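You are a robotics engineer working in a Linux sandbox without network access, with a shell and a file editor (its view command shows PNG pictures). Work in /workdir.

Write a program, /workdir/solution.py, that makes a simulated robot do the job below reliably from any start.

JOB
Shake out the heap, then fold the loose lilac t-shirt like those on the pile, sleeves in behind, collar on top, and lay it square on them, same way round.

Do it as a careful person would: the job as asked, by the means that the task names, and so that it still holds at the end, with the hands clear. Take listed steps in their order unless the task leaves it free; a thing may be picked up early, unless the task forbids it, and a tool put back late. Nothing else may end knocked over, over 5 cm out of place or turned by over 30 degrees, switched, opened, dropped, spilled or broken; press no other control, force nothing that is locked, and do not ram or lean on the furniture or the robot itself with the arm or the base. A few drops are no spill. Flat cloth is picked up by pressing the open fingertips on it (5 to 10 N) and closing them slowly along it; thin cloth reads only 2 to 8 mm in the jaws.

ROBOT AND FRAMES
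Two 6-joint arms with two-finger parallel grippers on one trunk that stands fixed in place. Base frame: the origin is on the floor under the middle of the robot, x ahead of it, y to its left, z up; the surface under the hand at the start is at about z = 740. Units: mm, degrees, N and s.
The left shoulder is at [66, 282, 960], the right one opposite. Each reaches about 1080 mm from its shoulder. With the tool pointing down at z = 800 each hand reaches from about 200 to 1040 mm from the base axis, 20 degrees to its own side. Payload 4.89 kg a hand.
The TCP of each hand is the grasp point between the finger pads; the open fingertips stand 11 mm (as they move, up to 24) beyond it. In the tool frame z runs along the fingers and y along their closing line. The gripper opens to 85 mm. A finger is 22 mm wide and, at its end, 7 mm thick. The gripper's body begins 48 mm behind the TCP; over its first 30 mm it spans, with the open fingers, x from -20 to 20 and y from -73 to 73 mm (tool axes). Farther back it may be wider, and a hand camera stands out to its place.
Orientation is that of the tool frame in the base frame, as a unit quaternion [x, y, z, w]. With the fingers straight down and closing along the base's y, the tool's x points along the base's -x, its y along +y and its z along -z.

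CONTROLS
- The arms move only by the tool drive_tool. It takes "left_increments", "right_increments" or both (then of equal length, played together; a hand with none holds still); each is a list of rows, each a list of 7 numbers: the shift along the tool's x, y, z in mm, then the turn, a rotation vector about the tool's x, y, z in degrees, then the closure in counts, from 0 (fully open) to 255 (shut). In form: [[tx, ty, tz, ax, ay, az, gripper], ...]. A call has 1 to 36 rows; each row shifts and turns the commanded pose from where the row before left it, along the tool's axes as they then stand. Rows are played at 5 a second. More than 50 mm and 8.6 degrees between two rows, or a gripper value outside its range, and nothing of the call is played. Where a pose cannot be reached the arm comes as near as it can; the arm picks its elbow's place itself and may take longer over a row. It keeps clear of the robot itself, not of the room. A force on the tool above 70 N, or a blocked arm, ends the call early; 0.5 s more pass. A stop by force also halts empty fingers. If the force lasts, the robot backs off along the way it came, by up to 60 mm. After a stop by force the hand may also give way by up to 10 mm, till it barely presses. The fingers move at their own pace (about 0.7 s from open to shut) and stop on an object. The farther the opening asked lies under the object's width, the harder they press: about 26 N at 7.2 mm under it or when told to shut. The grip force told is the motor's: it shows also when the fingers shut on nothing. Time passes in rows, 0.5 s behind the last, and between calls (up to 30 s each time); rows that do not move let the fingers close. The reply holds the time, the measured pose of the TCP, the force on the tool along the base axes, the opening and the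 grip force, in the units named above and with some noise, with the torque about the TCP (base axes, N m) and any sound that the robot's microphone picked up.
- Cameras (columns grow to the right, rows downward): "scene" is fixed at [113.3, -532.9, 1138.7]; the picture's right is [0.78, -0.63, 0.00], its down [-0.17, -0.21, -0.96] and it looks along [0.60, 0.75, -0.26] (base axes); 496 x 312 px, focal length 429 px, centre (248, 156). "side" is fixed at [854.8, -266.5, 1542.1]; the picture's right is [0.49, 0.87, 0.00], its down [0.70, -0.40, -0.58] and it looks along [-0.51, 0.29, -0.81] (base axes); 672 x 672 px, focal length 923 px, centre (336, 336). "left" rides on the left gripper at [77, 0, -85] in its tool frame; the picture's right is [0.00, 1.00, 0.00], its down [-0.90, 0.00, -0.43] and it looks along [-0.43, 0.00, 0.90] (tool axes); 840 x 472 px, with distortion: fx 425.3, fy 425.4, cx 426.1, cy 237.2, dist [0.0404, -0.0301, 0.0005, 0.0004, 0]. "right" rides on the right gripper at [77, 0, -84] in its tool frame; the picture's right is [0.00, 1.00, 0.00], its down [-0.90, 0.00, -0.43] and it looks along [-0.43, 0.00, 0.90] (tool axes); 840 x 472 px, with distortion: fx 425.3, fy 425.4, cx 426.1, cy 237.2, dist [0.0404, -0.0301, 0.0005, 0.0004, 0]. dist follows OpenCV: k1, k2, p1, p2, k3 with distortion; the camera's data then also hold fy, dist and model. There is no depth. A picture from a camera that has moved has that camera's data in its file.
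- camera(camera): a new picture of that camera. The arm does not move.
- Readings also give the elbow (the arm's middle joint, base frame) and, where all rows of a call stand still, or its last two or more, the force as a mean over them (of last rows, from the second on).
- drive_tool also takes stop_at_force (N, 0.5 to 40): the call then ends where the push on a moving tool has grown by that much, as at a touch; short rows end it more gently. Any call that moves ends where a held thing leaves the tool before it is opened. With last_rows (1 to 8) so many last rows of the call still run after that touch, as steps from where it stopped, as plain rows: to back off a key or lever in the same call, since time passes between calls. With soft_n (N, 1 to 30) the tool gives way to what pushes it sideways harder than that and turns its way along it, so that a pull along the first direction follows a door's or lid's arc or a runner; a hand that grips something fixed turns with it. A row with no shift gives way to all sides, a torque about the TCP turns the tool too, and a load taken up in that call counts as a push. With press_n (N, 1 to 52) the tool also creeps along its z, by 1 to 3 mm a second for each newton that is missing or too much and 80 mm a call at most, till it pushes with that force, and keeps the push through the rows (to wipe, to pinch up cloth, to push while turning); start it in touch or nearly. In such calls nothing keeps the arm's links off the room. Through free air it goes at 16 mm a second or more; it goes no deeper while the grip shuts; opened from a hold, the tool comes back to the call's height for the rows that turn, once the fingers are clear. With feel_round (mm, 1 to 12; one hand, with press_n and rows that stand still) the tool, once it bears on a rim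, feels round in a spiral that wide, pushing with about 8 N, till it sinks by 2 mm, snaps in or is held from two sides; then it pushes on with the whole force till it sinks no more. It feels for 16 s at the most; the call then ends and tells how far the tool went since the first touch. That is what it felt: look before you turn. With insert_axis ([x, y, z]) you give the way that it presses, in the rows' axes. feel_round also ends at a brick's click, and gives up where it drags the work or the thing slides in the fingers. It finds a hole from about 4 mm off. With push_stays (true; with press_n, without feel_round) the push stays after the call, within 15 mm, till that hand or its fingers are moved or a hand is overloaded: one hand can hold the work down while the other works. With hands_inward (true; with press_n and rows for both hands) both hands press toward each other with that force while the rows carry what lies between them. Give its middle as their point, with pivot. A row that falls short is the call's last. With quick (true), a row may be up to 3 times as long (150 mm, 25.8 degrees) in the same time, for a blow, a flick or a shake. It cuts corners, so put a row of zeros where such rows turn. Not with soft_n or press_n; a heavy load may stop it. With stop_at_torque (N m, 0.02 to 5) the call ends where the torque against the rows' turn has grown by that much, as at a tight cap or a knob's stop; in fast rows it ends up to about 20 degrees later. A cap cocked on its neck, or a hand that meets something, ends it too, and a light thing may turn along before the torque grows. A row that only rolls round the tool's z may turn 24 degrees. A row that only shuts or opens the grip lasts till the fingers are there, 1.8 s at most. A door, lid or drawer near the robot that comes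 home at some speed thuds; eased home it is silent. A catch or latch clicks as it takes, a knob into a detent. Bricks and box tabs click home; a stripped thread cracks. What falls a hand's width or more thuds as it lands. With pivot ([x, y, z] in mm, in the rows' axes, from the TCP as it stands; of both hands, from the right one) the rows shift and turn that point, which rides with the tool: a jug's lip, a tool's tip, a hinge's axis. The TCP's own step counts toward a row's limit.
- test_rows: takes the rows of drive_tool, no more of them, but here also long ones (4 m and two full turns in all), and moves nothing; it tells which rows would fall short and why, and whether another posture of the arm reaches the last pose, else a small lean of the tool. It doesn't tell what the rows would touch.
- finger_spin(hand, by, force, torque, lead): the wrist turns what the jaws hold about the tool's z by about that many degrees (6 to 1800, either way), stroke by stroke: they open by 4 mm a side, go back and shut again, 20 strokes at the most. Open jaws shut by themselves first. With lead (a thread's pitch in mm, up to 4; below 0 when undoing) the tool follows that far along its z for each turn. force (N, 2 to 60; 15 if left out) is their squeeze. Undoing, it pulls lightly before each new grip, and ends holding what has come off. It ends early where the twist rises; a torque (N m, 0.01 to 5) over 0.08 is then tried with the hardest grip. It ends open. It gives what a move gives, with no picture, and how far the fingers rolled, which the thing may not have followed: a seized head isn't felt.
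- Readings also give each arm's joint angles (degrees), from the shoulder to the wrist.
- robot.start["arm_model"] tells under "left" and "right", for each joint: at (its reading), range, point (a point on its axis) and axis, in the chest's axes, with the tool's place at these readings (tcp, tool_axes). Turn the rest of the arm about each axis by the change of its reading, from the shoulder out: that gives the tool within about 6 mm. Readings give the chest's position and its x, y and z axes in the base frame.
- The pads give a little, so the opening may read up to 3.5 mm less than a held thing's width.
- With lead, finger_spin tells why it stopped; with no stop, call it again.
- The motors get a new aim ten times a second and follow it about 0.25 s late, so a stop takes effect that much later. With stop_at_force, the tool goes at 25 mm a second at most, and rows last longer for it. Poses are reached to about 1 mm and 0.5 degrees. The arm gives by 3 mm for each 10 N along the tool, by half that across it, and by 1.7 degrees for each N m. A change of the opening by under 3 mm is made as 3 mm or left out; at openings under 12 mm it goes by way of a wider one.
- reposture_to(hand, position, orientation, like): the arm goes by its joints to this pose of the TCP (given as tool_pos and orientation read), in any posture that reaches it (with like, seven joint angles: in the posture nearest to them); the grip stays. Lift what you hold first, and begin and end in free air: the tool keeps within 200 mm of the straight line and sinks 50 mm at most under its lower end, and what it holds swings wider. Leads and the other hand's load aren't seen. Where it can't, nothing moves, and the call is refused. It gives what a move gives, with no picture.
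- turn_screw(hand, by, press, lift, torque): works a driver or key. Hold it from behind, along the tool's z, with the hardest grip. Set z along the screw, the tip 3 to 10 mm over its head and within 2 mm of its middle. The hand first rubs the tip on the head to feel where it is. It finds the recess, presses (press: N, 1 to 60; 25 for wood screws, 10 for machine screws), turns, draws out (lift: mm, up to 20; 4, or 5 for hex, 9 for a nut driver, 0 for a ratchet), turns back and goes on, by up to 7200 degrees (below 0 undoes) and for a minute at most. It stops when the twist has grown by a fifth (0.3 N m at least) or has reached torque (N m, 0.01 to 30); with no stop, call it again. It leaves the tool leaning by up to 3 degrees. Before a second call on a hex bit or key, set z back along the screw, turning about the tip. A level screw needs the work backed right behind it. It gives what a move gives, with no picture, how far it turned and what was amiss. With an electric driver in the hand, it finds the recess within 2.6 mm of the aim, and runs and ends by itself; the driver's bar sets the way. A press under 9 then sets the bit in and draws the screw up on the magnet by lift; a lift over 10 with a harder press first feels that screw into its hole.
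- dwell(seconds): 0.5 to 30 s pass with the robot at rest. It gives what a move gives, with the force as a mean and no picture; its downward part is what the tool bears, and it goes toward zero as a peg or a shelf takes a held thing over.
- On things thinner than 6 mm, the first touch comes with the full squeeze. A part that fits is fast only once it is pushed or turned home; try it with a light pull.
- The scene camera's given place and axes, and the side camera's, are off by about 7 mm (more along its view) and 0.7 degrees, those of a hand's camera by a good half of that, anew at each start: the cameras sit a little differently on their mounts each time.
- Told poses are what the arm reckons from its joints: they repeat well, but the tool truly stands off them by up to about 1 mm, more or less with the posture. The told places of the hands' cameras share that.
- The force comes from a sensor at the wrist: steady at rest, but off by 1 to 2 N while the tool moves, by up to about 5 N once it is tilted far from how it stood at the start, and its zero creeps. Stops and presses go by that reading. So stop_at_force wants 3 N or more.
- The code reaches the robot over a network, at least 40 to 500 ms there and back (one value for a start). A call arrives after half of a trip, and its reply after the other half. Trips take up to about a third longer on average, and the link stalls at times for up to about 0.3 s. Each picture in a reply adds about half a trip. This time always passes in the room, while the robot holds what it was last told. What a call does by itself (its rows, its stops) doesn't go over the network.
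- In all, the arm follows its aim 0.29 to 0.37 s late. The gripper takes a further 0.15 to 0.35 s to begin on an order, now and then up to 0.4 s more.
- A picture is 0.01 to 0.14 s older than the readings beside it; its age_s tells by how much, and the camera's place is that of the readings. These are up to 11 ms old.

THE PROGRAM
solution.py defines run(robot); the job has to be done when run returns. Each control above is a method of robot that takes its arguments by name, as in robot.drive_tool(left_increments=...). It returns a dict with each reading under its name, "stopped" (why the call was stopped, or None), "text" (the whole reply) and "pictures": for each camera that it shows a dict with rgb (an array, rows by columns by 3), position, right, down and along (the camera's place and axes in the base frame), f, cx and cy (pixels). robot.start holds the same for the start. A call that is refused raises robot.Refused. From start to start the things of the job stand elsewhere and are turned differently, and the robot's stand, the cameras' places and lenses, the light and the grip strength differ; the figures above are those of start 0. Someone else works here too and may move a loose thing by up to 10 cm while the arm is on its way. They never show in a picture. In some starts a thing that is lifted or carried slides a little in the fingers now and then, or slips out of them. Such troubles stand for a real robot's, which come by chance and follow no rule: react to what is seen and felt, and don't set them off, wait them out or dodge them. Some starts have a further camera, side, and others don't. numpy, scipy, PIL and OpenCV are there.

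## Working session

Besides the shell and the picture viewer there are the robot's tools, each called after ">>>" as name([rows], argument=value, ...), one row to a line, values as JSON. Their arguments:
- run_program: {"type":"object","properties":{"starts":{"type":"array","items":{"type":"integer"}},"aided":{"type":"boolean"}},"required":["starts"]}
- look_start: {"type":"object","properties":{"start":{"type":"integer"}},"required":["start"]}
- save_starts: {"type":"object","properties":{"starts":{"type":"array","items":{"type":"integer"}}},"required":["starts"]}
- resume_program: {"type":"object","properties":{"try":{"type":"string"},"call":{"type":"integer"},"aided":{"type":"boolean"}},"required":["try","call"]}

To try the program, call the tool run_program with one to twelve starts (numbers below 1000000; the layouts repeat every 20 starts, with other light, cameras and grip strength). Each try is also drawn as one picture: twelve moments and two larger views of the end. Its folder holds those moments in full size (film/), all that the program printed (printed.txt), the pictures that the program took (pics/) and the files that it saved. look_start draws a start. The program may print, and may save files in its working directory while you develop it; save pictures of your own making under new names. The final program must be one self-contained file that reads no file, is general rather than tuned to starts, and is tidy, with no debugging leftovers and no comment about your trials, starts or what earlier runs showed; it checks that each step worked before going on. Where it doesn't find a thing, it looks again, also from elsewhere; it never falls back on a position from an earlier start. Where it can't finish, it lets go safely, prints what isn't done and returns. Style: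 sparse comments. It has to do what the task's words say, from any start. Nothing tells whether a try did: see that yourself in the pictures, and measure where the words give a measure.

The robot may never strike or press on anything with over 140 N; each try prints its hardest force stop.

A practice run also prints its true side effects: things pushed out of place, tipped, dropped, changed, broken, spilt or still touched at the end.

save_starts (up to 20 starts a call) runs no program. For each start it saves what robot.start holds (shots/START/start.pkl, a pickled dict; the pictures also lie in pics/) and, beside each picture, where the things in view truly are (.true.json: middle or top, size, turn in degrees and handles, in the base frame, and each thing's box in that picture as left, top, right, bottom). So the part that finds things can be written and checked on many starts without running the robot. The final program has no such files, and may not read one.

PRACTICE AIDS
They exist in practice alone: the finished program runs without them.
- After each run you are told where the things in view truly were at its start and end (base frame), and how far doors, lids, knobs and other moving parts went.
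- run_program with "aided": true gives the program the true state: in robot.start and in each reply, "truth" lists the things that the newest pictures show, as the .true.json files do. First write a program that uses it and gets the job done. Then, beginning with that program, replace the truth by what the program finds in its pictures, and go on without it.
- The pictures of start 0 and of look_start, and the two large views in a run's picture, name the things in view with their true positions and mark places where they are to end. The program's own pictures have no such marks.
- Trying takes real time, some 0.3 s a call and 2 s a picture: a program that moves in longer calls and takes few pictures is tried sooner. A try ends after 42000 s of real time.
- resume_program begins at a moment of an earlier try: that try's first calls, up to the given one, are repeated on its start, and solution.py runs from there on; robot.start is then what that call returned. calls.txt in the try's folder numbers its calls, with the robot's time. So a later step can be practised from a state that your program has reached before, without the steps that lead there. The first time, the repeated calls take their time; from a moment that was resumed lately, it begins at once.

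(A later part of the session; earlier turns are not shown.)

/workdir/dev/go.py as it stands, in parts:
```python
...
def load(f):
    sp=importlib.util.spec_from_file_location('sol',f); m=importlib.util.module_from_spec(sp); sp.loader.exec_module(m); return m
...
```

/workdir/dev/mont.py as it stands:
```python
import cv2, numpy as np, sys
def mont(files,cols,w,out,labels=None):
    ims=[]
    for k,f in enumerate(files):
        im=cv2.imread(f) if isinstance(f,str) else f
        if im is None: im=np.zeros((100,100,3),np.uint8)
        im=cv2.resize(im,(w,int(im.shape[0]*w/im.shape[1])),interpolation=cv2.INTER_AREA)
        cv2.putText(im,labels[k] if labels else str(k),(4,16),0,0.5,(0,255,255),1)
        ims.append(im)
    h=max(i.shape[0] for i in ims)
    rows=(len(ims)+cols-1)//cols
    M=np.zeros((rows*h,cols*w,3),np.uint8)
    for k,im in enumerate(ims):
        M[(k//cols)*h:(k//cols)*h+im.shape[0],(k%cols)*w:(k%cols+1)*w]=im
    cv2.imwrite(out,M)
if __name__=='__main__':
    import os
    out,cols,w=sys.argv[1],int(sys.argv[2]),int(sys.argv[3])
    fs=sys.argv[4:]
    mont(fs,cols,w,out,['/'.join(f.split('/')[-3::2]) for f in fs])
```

View /workdir/dev/m.png

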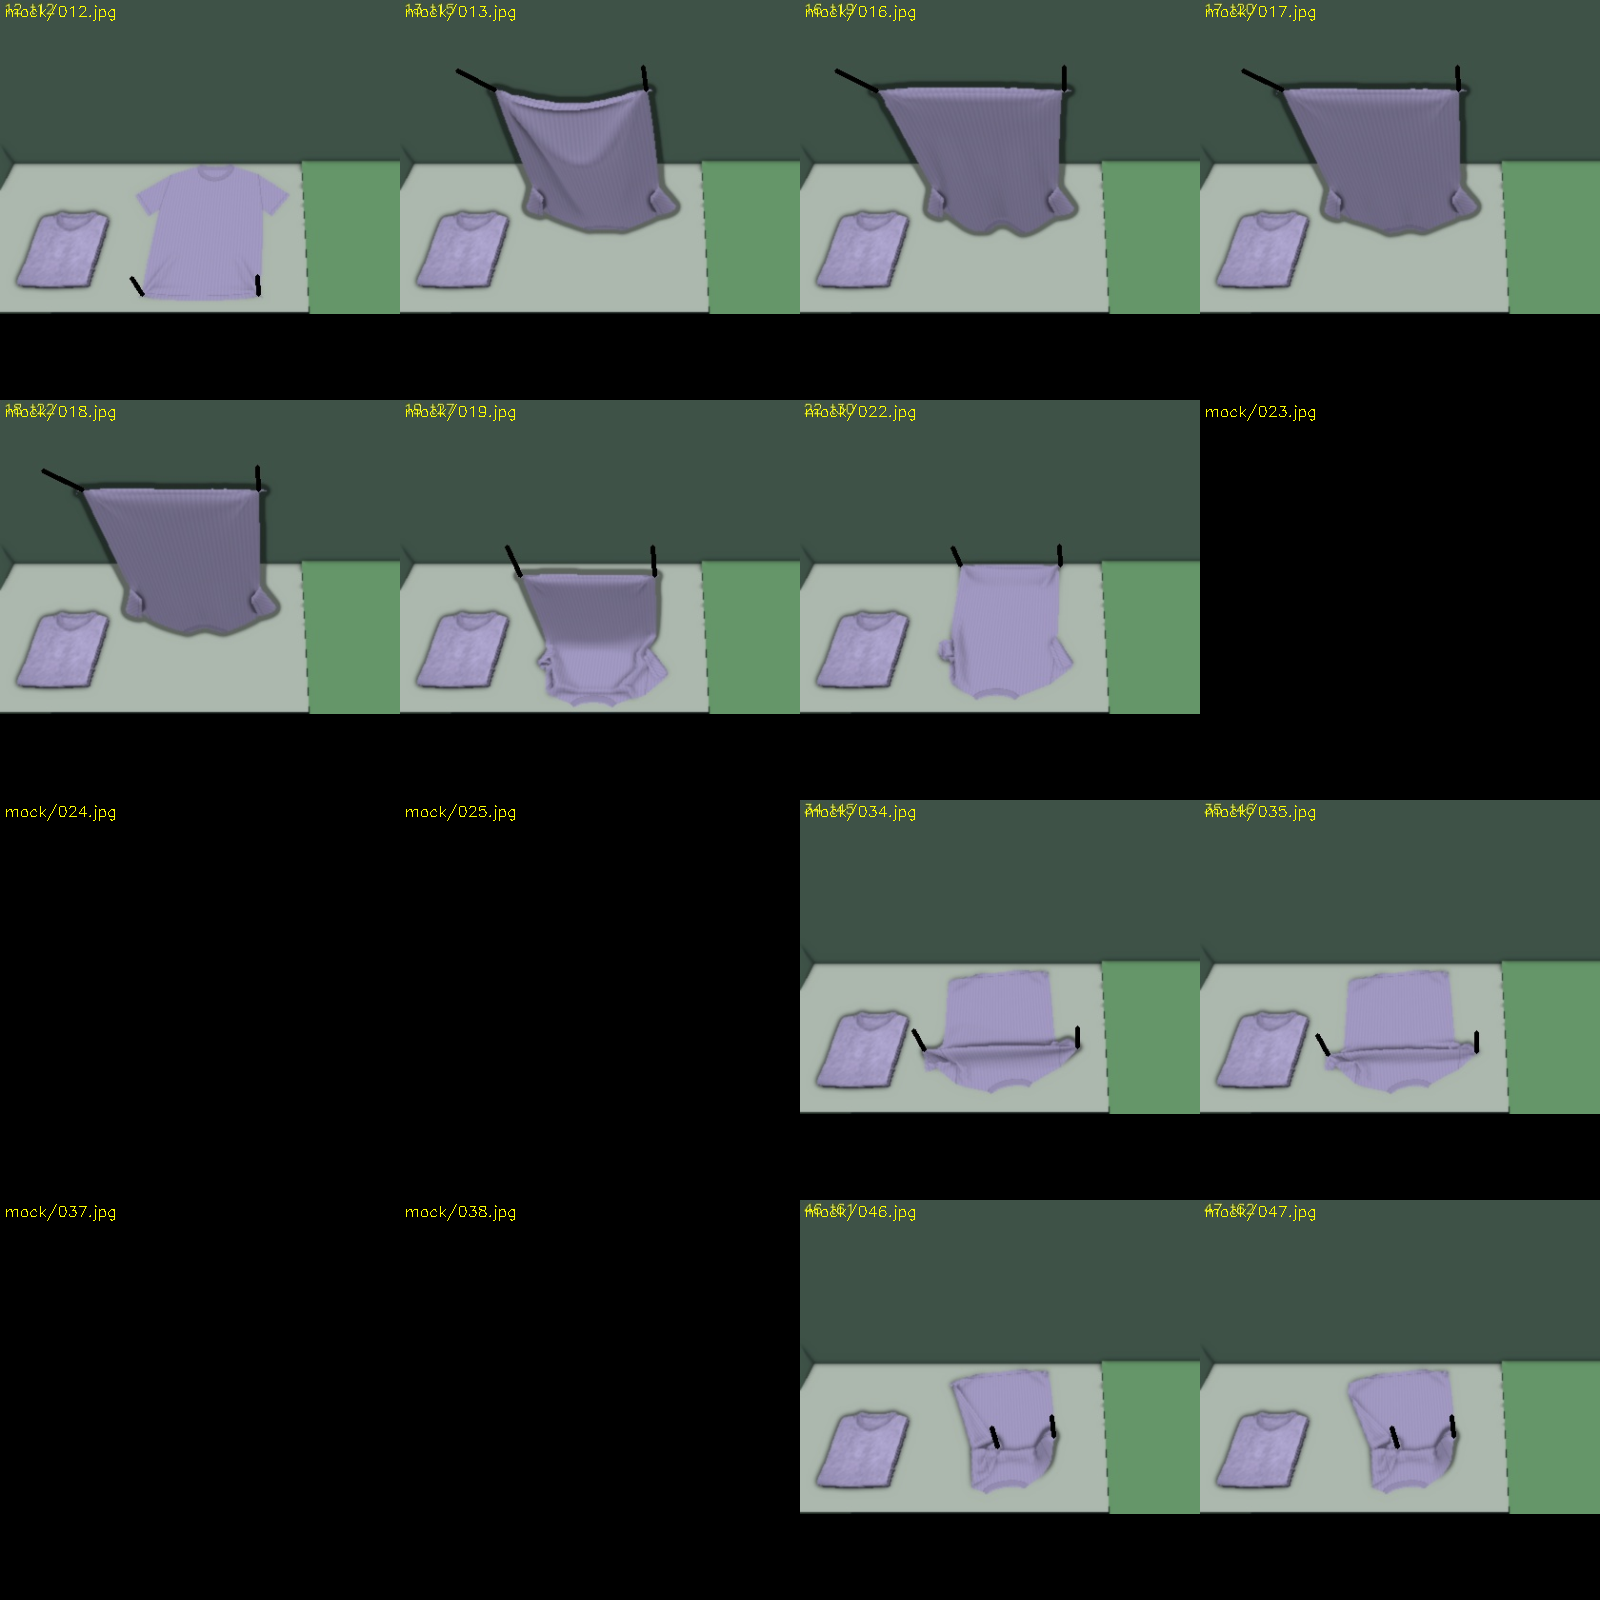

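```bash
cd /workdir; ls runs; ls runs/005_start4/pics | tr '\n' ' '; echo; cut -c1-260 runs/005_start4/printed.txt | tail -60
```

```text
002_start0
003_start0
004_start1
004_start10
004_start12
004_start13
004_start16
004_start17
004_start18
004_start2
004_start3
004_start5
004_start7
004_start9
005_start0
005_start13
005_start15
005_start19
005_start4
005_start7
006_start0
000_left.json 000_left.png 000_right.json 000_right.png 000_scene.json 000_scene.png 000_side.json 000_side.png 002_left.json 002_left.png 003_right.json 003_right.png 014_left.json 014_left.png 016_left.json 016_left.png 029_left.json 029_left.png 032_left.json 032_left.png 045_scene.json 045_scene.png 051_left.json 051_left.png 052_right.json 052_right.png 063_scene.json 063_scene.png 069_left.json 069_left.png 070_right.json 070_right.png 083_scene.json 083_scene.png 089_left.json 089_left.png 090_right.json 090_right.png 
survey t 2.0 real 5 L [ 400.  149. 1400.] 85.0 [ 0.6  0.2 -0.5] R [ 400. -400. 1400.] 85.0 [-0.2  1.1 -0.8] None []
 low t 7.7 real 44 L [ 419.  419. 1299.] 85.0 [ 0.3  0.1 -0.2] R [443. -60. 766.] 85.0 [-0.3  0.7  0. ] None []
 pinched t 12.9 real 307 L [ 419.  419. 1299.] 85.0 [ 0.4  0.1 -0.2] R [444. -60. 766.] 6.6 [ 1.8 -0.3  7. ] None []
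 raised t 14.1 real 368 L [ 419.  419. 1299.] 85.0 [-0.1  0.2  0.1] R [444. -60. 833.] 6.6 [ 0.2  0.9 -0.9] None []
hung t 17.8 real 547 L [ 420.  380. 1201.] 85.0 [-2.  -2.1  2.2] R [ 564.  -58. 1719.] 6.3 [0.3 6.7 0.5] None []
shaken t 21.7 real 740 L [ 420.  380. 1201.] 85.0 [-2.1 -2.1  1.8] R [ 560.  -60. 1719.] 6.3 [0.8 6.9 0.2] None []
   truth [[575.0, 24.0, 1041.0], [610.0, -47.0, 1263.0], [557.0, -49.0, 1691.0], [596.0, -49.0, 1132.0]] neck [519.0, -100.0, 1482.0] open 0.07 top 1751.0
   length 696.7389883464691
line t 26.7 real 978 L [ 578.  129. 1130.] 85.0 [ 0.8  1.1 -0.5] R [ 560. -500. 1107.] 6.3 [ 0.5  1.4 -1. ] None []
   truth [[696.0, 14.0, 742.0], [610.0, -231.0, 766.0], [539.0, -479.0, 1102.0], [583.0, -122.0, 746.0]] neck [511.0, -454.0, 827.0] open 0.22 top 1120.0
   tip [690.36666667  15.83333333] [0.17283146 0.98495141]
 low t 36.7 real 1164 L [ 420.  420. 1200.] 85.0 [ 0.5  0.8 -0.2] R [686.  -4. 766.] 85.0 [ 0.1  0.  -0.4] None []
 pinched t 42.5 real 1375 L [ 420.  420. 1201.] 85.0 [0.8 0.5 0. ] R [686.  -4. 764.] 3.1 [-3.6  1.3  7.7] None []
 raised t 43.7 real 1415 L [ 420.  420. 1200.] 85.0 [ 0.5  0.6 -0.3] R [686.  -5. 831.] 3.1 [ 0.3  0.4 -1.2] None []
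hung t 47.7 real 1516 L [ 420.  380. 1200.] 85.0 [-1.8 -1.7  1.9] R [ 561.  -59. 1720.] 3.1 [0.1 5.8 0.4] None []
shaken t 51.5 real 1631 L [ 420.  380. 1200.] 85.0 [-1.7 -2.2  1.9] R [ 560.  -60. 1719.] 3.1 [0.8 6.2 0.1] None []
   truth [[581.0, -51.0, 1726.0], [645.0, -69.0, 1294.0], [558.0, -126.0, 935.0], [602.0, -57.0, 1163.0]] neck [545.0, -49.0, 1020.0] open 0.06 top 1737.0
   length 772.7942801960214
line t 56.3 real 1747 L [ 579.  130. 1129.] 85.0 [0.3 0.5 0. ] R [ 558. -500. 1183.] 3.1 [ 0.1  1.9 -0.9] None []
   truth [[571.0, -506.0, 1162.0], [599.0, -395.0, 773.0], [537.0, -106.0, 745.0], [577.0, -242.0, 749.0]] neck [513.0, -99.0, 762.0] open 0.2 top 1189.0
   tip [459.73333333 -49.46666667] [-0.51245478  0.85871421]
 low t 59.6 real 1849 L [471. -70. 766.] 85.0 [0.1 0.  0.1] R [ 558. -500. 1183.] 3.1 [ 0.   0.8 -1.3] None []
 pinched t 65.3 real 2023 L [471. -69. 764.] 3.8 [ 1.3 -1.4  5.1] R [ 558. -500. 1183.] 3.1 [ 0.3  1.  -1.4] None []
 raised t 66.5 real 2053 L [471. -69. 831.] 3.8 [ 0.   0.  -0.3] R [ 558. -500. 1183.] 3.1 [ 0.4  0.7 -1.2] None []
spread t 69.9 real 2143 L [ 577.  263. 1389.] 3.8 [-3.5 -5.4  0.8] R [ 576. -392. 1390.] 3.1 [ 0.1  5.7 -0.2] None []
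 stretch 682 -0.7 t 71.3 real 2180 L [ 575.  276. 1389.] 3.8 [-3.7 -6.3  0.9] R [ 575. -407. 1390.] 3.1 [0.9 6.3 0.4] None []
 stretch 712 -2.3 t 72.7 real 2212 L [ 575.  291. 1390.] 4.5 [-2.8 -7.7  0.9] R [ 575. -421. 1390.] 3.5 [ 1.   8.1 -0.1] None []
 stretch 742 -6.1 t 74.1 real 2248 L [ 574.  305. 1390.] 5.2 [ -3.6 -11.6   0.5] R [ 574. -436. 1390.] 3.5 [ 1.8 11.8  1.2] None []
shaken t 76.5 real 2317 L [ 575.  306. 1390.] 5.2 [ -3.2 -11.7   0.1] R [ 575. -436. 1390.] 3.5 [ 1.5 11.9  0.2] None []
   truth [[599.0, -444.0, 1384.0], [643.0, -36.0, 1316.0], [602.0, 288.0, 1151.0], [637.0, 8.0, 1152.0]] neck [619.0, 299.0, 1401.0] open 0.15 top 1418.0
laid t 80.7 real 2451 L [309. 301. 807.] 4.5 [-0.3 -4.3 -0.2] R [ 318. -440.  810.] 3.1 [ 0.5  4.5 -0.9] None ["right hand out of reach, approached as far as the arm can: row 16 (row 16: the arm would meet the robot's body; short by 11.0 mm and 2.0 degrees)"]
survey t 86.6 real 2547 L [ 403.  150. 1399.] 84.7 [-0.1  0.4 -0.2] R [ 403. -401. 1399.] 84.7 [-0.2  0.1 -1.8] None []
   truth [[273.0, -325.0, 743.0], [422.0, 21.0, 754.0], [557.0, 333.0, 743.0], [566.0, 31.0, 747.0]] neck [362.0, 335.0, 768.0] open 0.36 top 794.0
 low t 91.0 real 2557 L [539. 317. 767.] 84.7 [0.  0.3 0. ] R [542.  35. 768.] 84.7 [-0.2  0.3  0. ] None []
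 pinched t 102.2 real 2873 L [539. 316. 766.] 4.9 [ 1.1 -0.2  6.6] R [542.  35. 766.] 3.8 [0.  1.4 6.3] None []
 raised t 103.3 real 2910 L [538. 317. 833.] 4.9 [-0.3  0.   0.2] R [542.  35. 833.] 3.8 [-0.3  1.1 -1.4] None []
spread t 107.6 real 3042 L [ 576.  256. 1470.] 3.8 [-3.6 -6.3  1.3] R [ 577. -373. 1470.] 3.8 [ 0.9  6.8 -0.2] None []
 stretch 660 -2.8 t 109.0 real 3075 L [ 575.  269. 1470.] 4.5 [-3.6 -9.2  1.8] R [ 576. -389. 1470.] 3.8 [ 0.6  9.6 -0.5] None []
shaken t 111.4 real 3138 L [ 575.  270. 1470.] 4.5 [ -3.8 -10.    1.2] R [ 575. -390. 1470.] 3.8 [ 0.8 10.4  0.2] None []
   truth [[576.0, -285.0, 932.0], [580.0, 165.0, 953.0], [593.0, 271.0, 1481.0], [587.0, -391.0, 1485.0]] neck [559.0, -58.0, 1375.0] open 0.12 top 1488.0
laid t 115.6 real 3237 L [307. 273. 808.] 4.5 [ 0.6 -3.7  0.1] R [ 319. -392.  809.] 3.8 [ 0.7  3.6 -0.4] None ["right hand out of reach, approached as far as the arm can: row 16 (row 16: the arm would meet the robot's body; short by 10.0 mm and 1.0 degrees)"]
survey t 121.6 real 3284 L [ 399.  148. 1400.] 85.0 [0.1 0.2 0.5] R [ 403. -400. 1399.] 85.0 [-0.2  0.2 -0.8] None []
   truth [[779.0, -303.0, 754.0], [753.0, 176.0, 742.0], [228.0, 219.0, 737.0], [329.0, -423.0, 765.0]] neck [271.0, -83.0, 742.0] open 0.76 top 776.0
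 low t 126.0 real 3298 L [734. 158. 767.] 85.0 [-0.2  0.   0.1] R [ 763. -284.  767.] 85.0 [ 0.4  0.5 -0.2] None []
 pinched t 140.4 real 3605 L [735. 158. 766.] 3.8 [-0.1 -1.2  7.4] R [ 763. -283.  764.] 3.1 [-1.3 -0.3  5.9] None []
 raised t 141.6 real 3629 L [734. 158. 833.] 3.5 [-0.2 -0.3 -0.1] R [ 763. -283.  831.] 3.1 [ 0.7  0.7 -1.3] None []
spread t 145.2 real 3715 L [ 577.  130. 1590.] 3.5 [-4.  -5.2  1.7] R [ 574. -250. 1590.] 3.1 [0.8 5.4 0.1] None []
 stretch 410 -0.7 t 146.6 real 3745 L [ 575.  145. 1590.] 3.5 [-3.9 -5.6  1.9] R [ 575. -264. 1589.] 3.1 [0.8 6.4 0.7] None []
 stretch 440 -0.7 t 148.0 real 3772 L [ 574.  160. 1590.] 3.5 [-4.8 -5.2  2.1] R [ 575. -280. 1590.] 3.1 [0.4 6.8 0.7] None []
 stretch 470 -2.7 t 149.4 real 3797 L [ 575.  175. 1590.] 3.5 [-4.7 -8.   2. ] R [ 575. -295. 1590.] 3.5 [1.  8.  1.1] None []
shaken t 151.8 real 3837 L [ 576.  175. 1589.] 3.5 [-4.5 -7.8  1.7] R [ 575. -295. 1590.] 3.5 [0.7 8.5 0.7] None []
   truth [[592.0, -295.0, 1587.0], [572.0, 176.0, 1584.0], [624.0, 145.0, 1015.0], [603.0, -286.0, 1004.0]] neck [598.0, -38.0, 915.0] open 0.07 top 1596.0
laid t 154.9 real 3897 L [ 874.  176. 1589.] 3.5 [-4.1 -8.1  2.1] R [ 898. -296. 1592.] 3.5 [0.4 8.6 0.8] None ['left hand out of reach, approached as far as the arm can: row 6 (row 6: joint 3 at its end (1 is at the shoulder); short by 26.0 mm and 1.0 degrees
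survey t 162.3 real 3980 L [ 402.  149. 1399.] 85.0 [-0.1  0.6 -0.3] R [ 400. -401. 1401.] 84.7 [-0.5  0.8 -0.2] None []
   truth [[799.0, -26.0, 742.0], [892.0, 274.0, 751.0], [999.0, 140.0, 742.0], [916.0, -308.0, 741.0]] neck [934.0, -11.0, 743.0] open 0.24 top 832.0
```

```bash
cd /workdir; ls runs/005_start15/pics/*.png | tr '\n' ' '; echo; cut -c1-220 runs/005_start15/printed.txt | grep -A1 -E "survey|shaken|laid" | tail -40; python3 dev/mont.py dev/m.png 2 800 runs/005_start4/pics/0{51_left,52_right,69_left,70_right,63_scene,83_scene}.png
```

```text
runs/005_start15/pics/000_left.png runs/005_start15/pics/000_right.png runs/005_start15/pics/000_scene.png runs/005_start15/pics/000_side.png runs/005_start15/pics/002_left.png runs/005_start15/pics/003_right.png runs/005_start15/pics/014_left.png runs/005_start15/pics/017_left.png runs/005_start15/pics/029_left.png runs/005_start15/pics/032_left.png runs/005_start15/pics/043_scene.png runs/005_start15/pics/050_left.png runs/005_start15/pics/051_right.png runs/005_start15/pics/061_scene.png runs/005_start15/pics/067_left.png runs/005_start15/pics/068_right.png runs/005_start15/pics/081_scene.png runs/005_start15/pics/087_left.png runs/005_start15/pics/088_right.png 
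survey t 2.1 real 5 L [ 400.  150. 1400.] 85.2 [-0.2  0.1 -0.2] R [ 399. -400. 1400.] 85.2 [ 0.1 -0.3 -0.2] None []
 low t 8.9 real 61 L [ 420.  420. 1299.] 85.2 [ 0.4 -0.1 -0.1] R [668.   1. 767.] 85.2 [-0.2 -0.4  0.8] None []
--
shaken t 29.9 real 1016 L [ 420.  380. 1201.] 85.2 [0.2 0.  2. ] R [ 559.  -60. 1720.] 4.0 [-0.5 -3.  -0.5] None []
   truth [[572.0, -18.0, 1375.0], [477.0, -28.0, 1193.0], [541.0, -108.0, 1175.0], [581.0, -39.0, 1700.0]] neck [581.0, -33.0, 1366.0] open 0.08 top 1719.0
--
shaken t 62.7 real 1911 L [ 420.  380. 1200.] 85.2 [ 0.5 -0.6  2.2] R [ 560.  -60. 1719.] 2.8 [-0.5 -3.4 -0.9] None []
   truth [[659.0, -41.0, 1284.0], [579.0, -51.0, 1711.0], [582.0, -45.0, 1127.0], [503.0, -100.0, 933.0]] neck [572.0, -41.0, 999.0] open 0.08 top 1711.0
--
shaken t 94.9 real 2717 L [ 624.  277. 1389.] 8.0 [-0.6 -5.   0.8] R [ 625. -470. 1391.] 2.8 [-0.9  3.6  1.3] None []
   truth [[593.0, -185.0, 1048.0], [637.0, -475.0, 1373.0], [646.0, -34.0, 1064.0], [686.0, 277.0, 1249.0]] neck [659.0, 226.0, 1335.0] open 0.15 top 1414.0
laid t 100.3 real 2866 L [327. 274. 799.] 7.5 [ 0.5 -2.2 -0.5] R [ 323. -471.  801.] 2.8 [ 0.4  2.3 -0.2] None []
survey t 106.4 real 2966 L [ 401.  149. 1400.] 85.2 [ 0.1 -0.2  0.2] R [ 400. -400. 1399.] 84.8 [ 0.  -0.4  0. ] None []
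   truth [[594.0, -196.0, 742.0], [324.0, -402.0, 742.0], [625.0, -30.0, 743.0], [452.0, 288.0, 744.0]] neck [380.0, 235.0, 759.0] open 0.44 top 794.0
--
shaken t 127.3 real 3357 L [ 624.  262. 1470.] 6.5 [-0.3 -7.1  0.8] R [ 625. -398. 1470.] 4.8 [-1.2  5.4  0.7] None []
   truth [[670.0, 183.0, 982.0], [659.0, -272.0, 940.0], [628.0, -399.0, 1473.0], [646.0, 264.0, 1488.0]] neck [614.0, -66.0, 1366.0] open 0.11 top 1496.0
laid t 132.9 real 3517 L [325. 263. 801.] 6.5 [ 0.6 -4.9 -0.1] R [ 325. -400.  800.] 4.8 [ 0.5  4.5 -0.2] None []
survey t 139.6 real 3615 L [ 401.  149. 1400.] 84.8 [ 0.  -0.1 -0.4] R [ 401. -401. 1399.] 84.8 [ 0.2 -0.1  0.2] None []
   truth [[772.0, 179.0, 742.0], [769.0, -304.0, 742.0], [295.0, -365.0, 659.0], [331.0, 282.0, 750.0]] neck [325.0, -45.0, 742.0] open 0.73 top 776.0
--
shaken t 170.2 real 4123 L [ 625.  175. 1590.] 4.5 [-0.8 -4.2  1.8] R [ 625. -295. 1590.] 2.8 [-1.   2.3  0.8] None []
   truth [[648.0, 171.0, 1605.0], [643.0, -295.0, 1584.0], [670.0, -290.0, 1012.0], [686.0, 193.0, 1045.0]] neck [632.0, -37.0, 924.0] open 0.08 top 1605.0
laid t 176.0 real 4219 L [325. 174. 801.] 4.0 [ 0.1 -4.5 -0.1] R [ 328. -297.  799.] 2.8 [-0.1  4.2 -0.6] None []
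survey t 182.3 real 4297 L [ 400.  150. 1399.] 85.2 [-0.3  0.1 -0.6] R [ 402. -400. 1400.] 85.2 [-0.3 -0.1 -0.5] None []
   truth [[275.0, 198.0, 690.0], [277.0, -215.0, 692.0], [721.0, -285.0, 741.0], [674.0, 214.0, 746.0]] neck [891.0, -34.0, 742.0] open 0.77 top 775.0
```

View /workdir/dev/m.png

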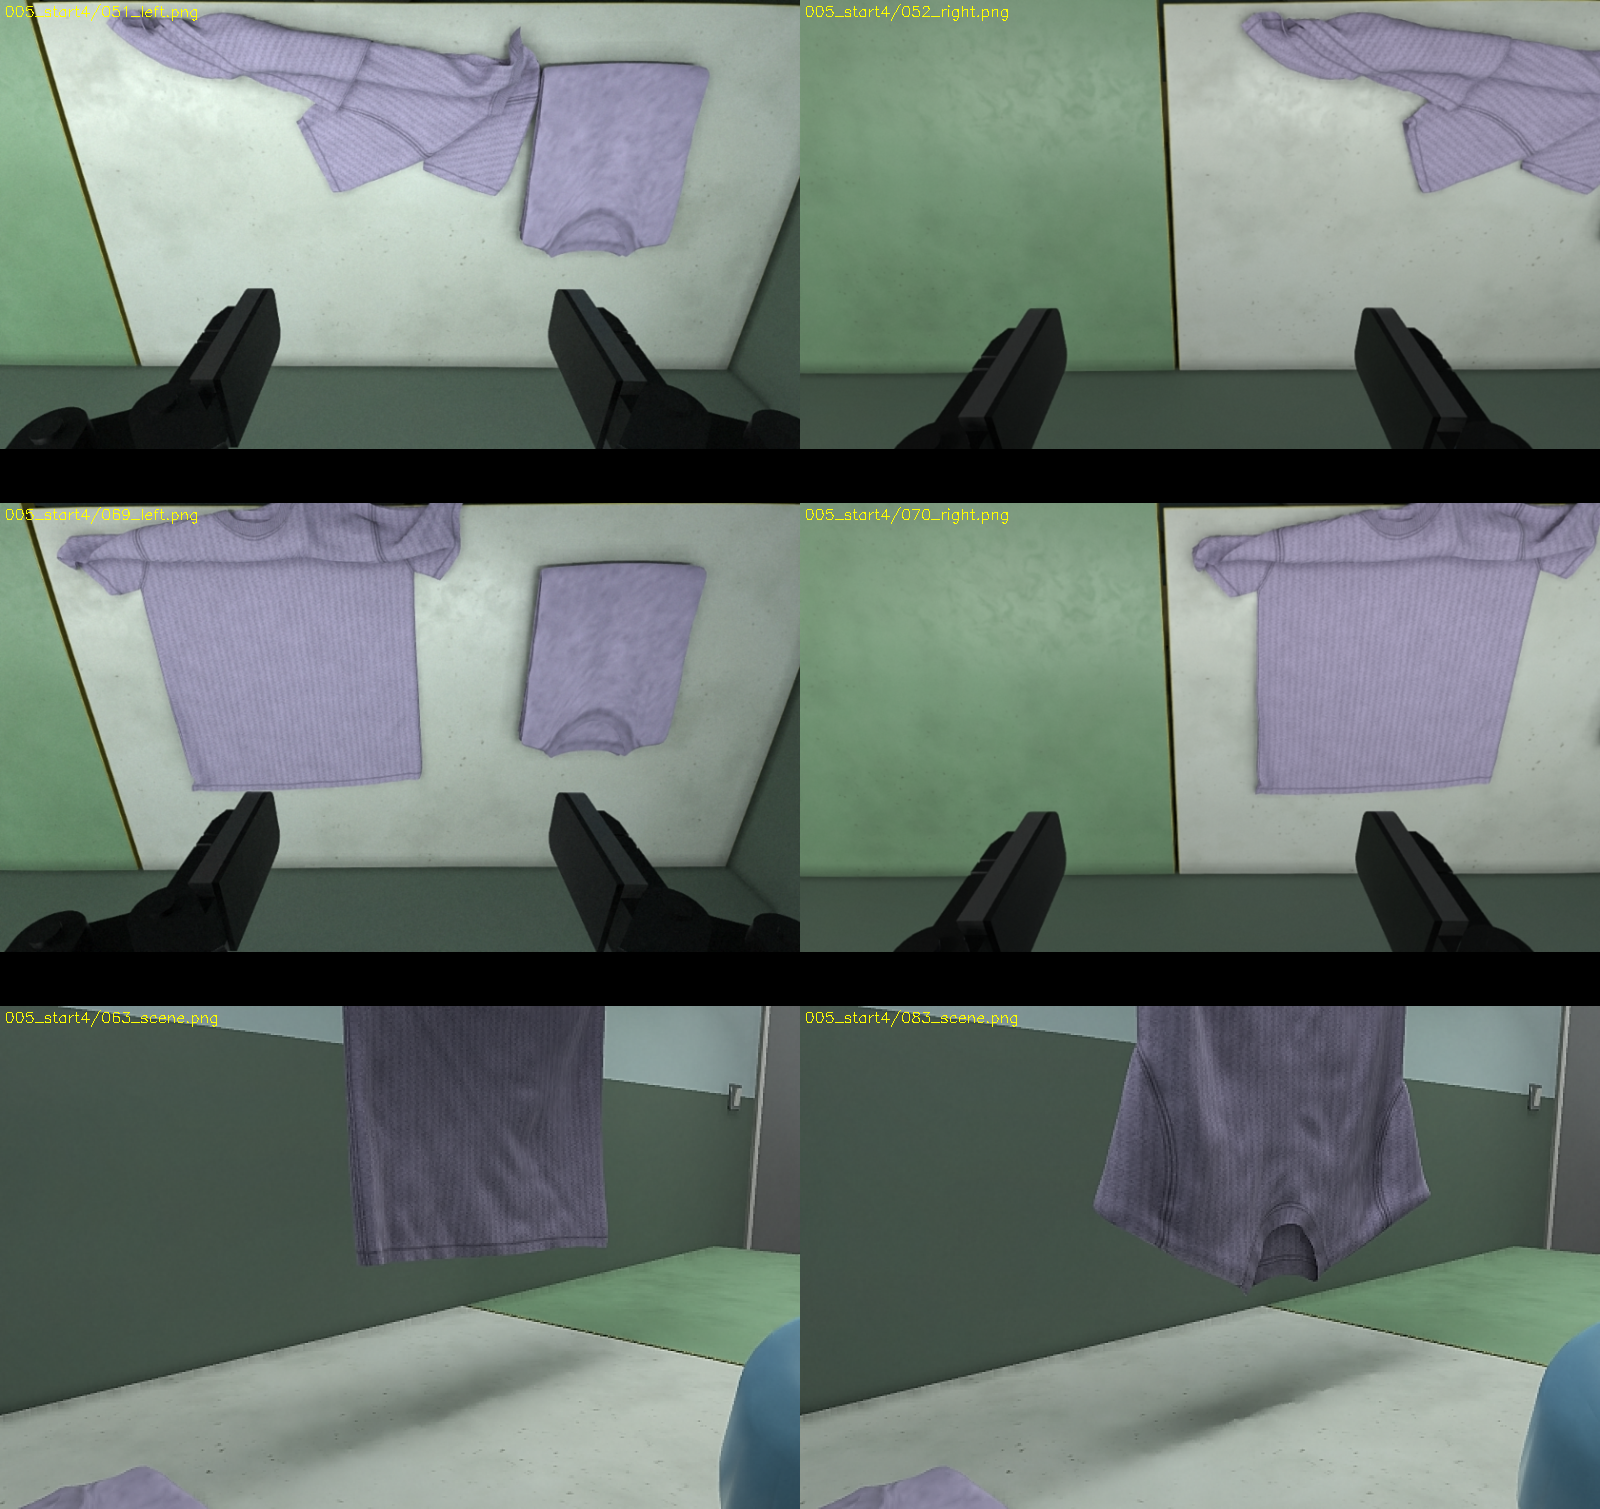

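```bash
cd /workdir; python3 dev/mont.py dev/m.png 2 840 runs/005_start15/pics/0{67_left,68_right,87_left,88_right,61_scene,81_scene}.png
```

```text
(no output)
```

View /workdir/dev/m.png

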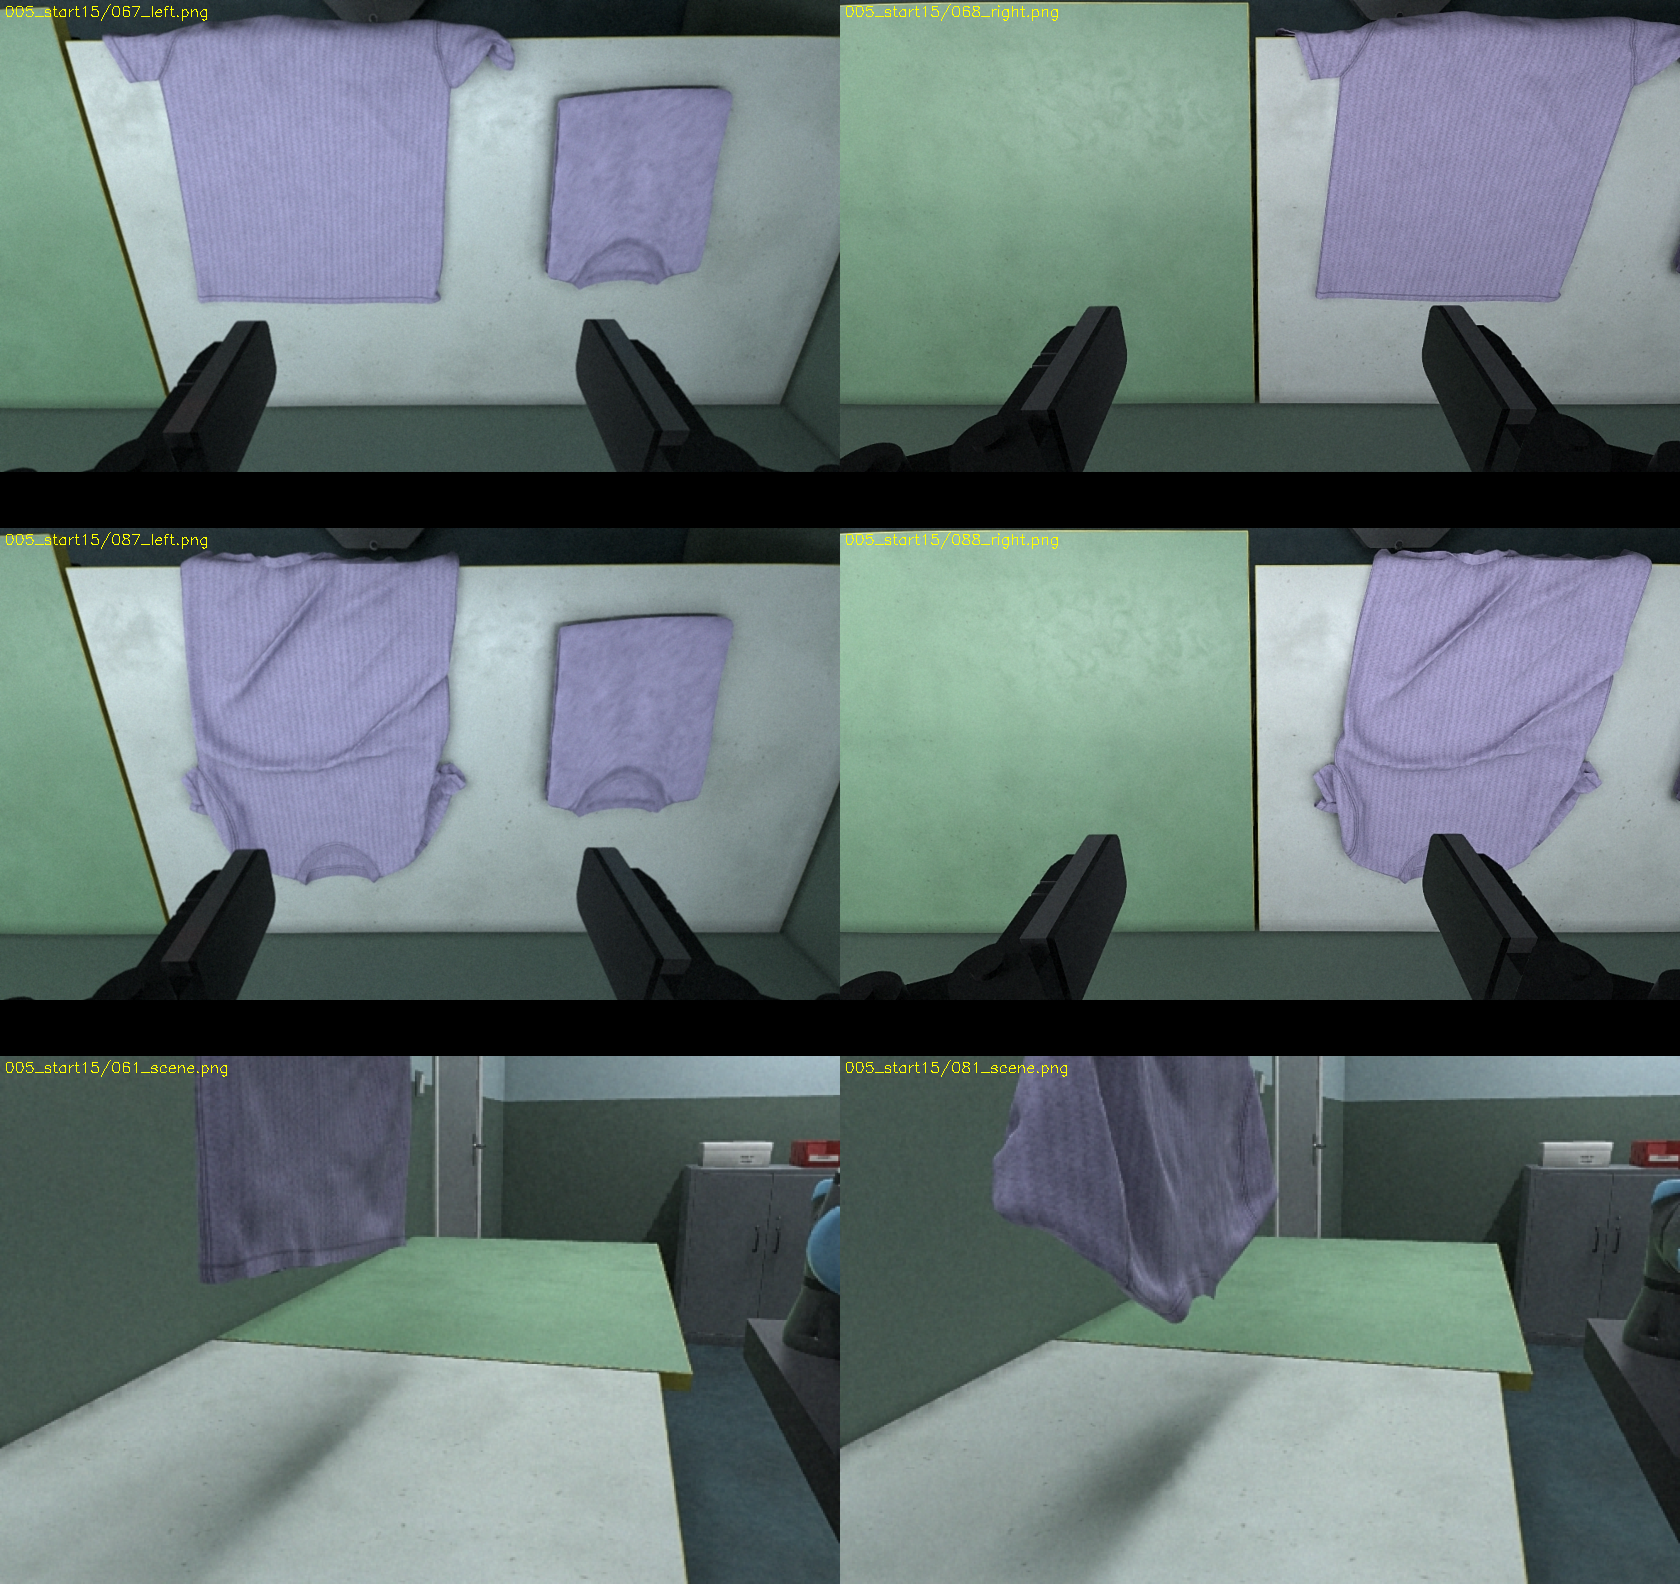

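```bash
cd /workdir/dev; grep -n "def lay" -A16 p3.py | head -40; sed -n 1,200p cloth.py | grep -n "def __init__" -A12; python3 - <<'EOF'
import json
t=json.load(open('/workdir/shots/4/pics/000_left.true.json'))
for x in t['things']:
    if 'shirt' in x['name']: print(x)
EOF
```

```text
130:    def lay_line(self, top, length):
131-        a = self.a
132-        z0 = min(top[2], TABLE + length + 30)
133-        p0 = np.array([top[0], 20, z0])
134-        laid = 330
135-        p1 = np.array([top[0], 20 - laid - 190, max(z0 - laid - 30, TABLE + 100)])
136-        pitch = lambda p: np.clip((p[2] - 1100) / 6.5, 0, 88)
137-        a.go({'right': (p0, lean('right', p0, pitch(p0))), 'rows': 3, 'left': ([450, 300, 1200], ori(-40, 25))},
138-             {'right': (p1, lean('right', p1, pitch(p1))), 'left': ([top[0] + 20, 130, 1130], ori(0, -10))}, step=48, turn=14, quick=True)
139-        self.log('line')
140-        pts = self.cloth(['left'])
141-        self.truth()
142-        d = np.linalg.norm(pts - p1[:2], axis=1)
143-        tip = pts[d > d.max() - 10].mean(0)
144-        near = pts[np.linalg.norm(pts - tip, axis=1) < 70].mean(0)
145-        u = (tip - near) / np.linalg.norm(tip - near)
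146-        print('   tip', tip, u)
138:    def __init__(s,h=16.0,bend=0.0008,air=0.0022,damp=1.0,mu=0.5,muc=0.4):
139-        s.air,s.damp,s.mu,s.muc=air,damp,mu,muc
140-        bd=np.concatenate([np.linspace(a,b,max(1,round(np.linalg.norm(b-a)/h)),endpoint=False) for a,b in zip(POLY,np.roll(POLY,-1,0))])
141-        g=np.array([((i+0.5*(j%2))*h,j*h*.866) for i in range(-30,30) for j in range(60)])
142-        uv=np.r_[bd,g[inside(g)>0.55*h]]
143-        T=Delaunay(uv).simplices; T=T[inside(uv[T].mean(1))>1]
144-        s.n=n=len(uv); s.uv=np.c_[uv,np.zeros(n)]; ed={}
145-        for t in T:
146-            for i in range(3): ed.setdefault(tuple(sorted((t[i],t[(i+1)%3]))),[]).append(t[(i+2)%3])
147-        keys=list(ed); np.random.RandomState(0).shuffle(keys)
148-        E=np.array(keys); s.L=np.c_[np.linalg.norm(uv[E[:,0]]-uv[E[:,1]],axis=1),np.full(len(E),0.5)]
149-        B=[];K=[]
150-        for k in keys:
{'name': 'lilac t-shirt', 'centre': [500.0, 53.0, 784.0], 'corners': [[409.0, 124.0, 743.0], [434.0, -93.0, 747.0], [609.0, -19.0, 750.0], [563.0, 128.0, 802.0]], 'top_z': 884.0, 'own_corners': [[406.0, 45.0, 744.0], [510.0, 71.0, 742.0], [419.0, -73.0, 752.0], [431.0, 112.0, 741.0]], 'lies_open': 0.12, 'neck': [609.0, 21.0, 745.0], 'box': [-2, -7, 47, 1]}
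{'name': 'folded lilac t-shirt', 'centre': [520.0, 510.0, 769.0], 'size': [286.0, 372.0, 20.0], 'yaw': -90.0, 'tilt': 0, 'foot_top_z': [760.0, 779.0], 'box': [500, -8, 859, 139]}
{'name': 'folded lilac t-shirt', 'centre': [537.0, 514.0, 749.0], 'size': [286.0, 372.0, 20.0], 'yaw': -92.0, 'tilt': 0, 'foot_top_z': [736.0, 762.0], 'box': [497, -8, 859, 140]}
```

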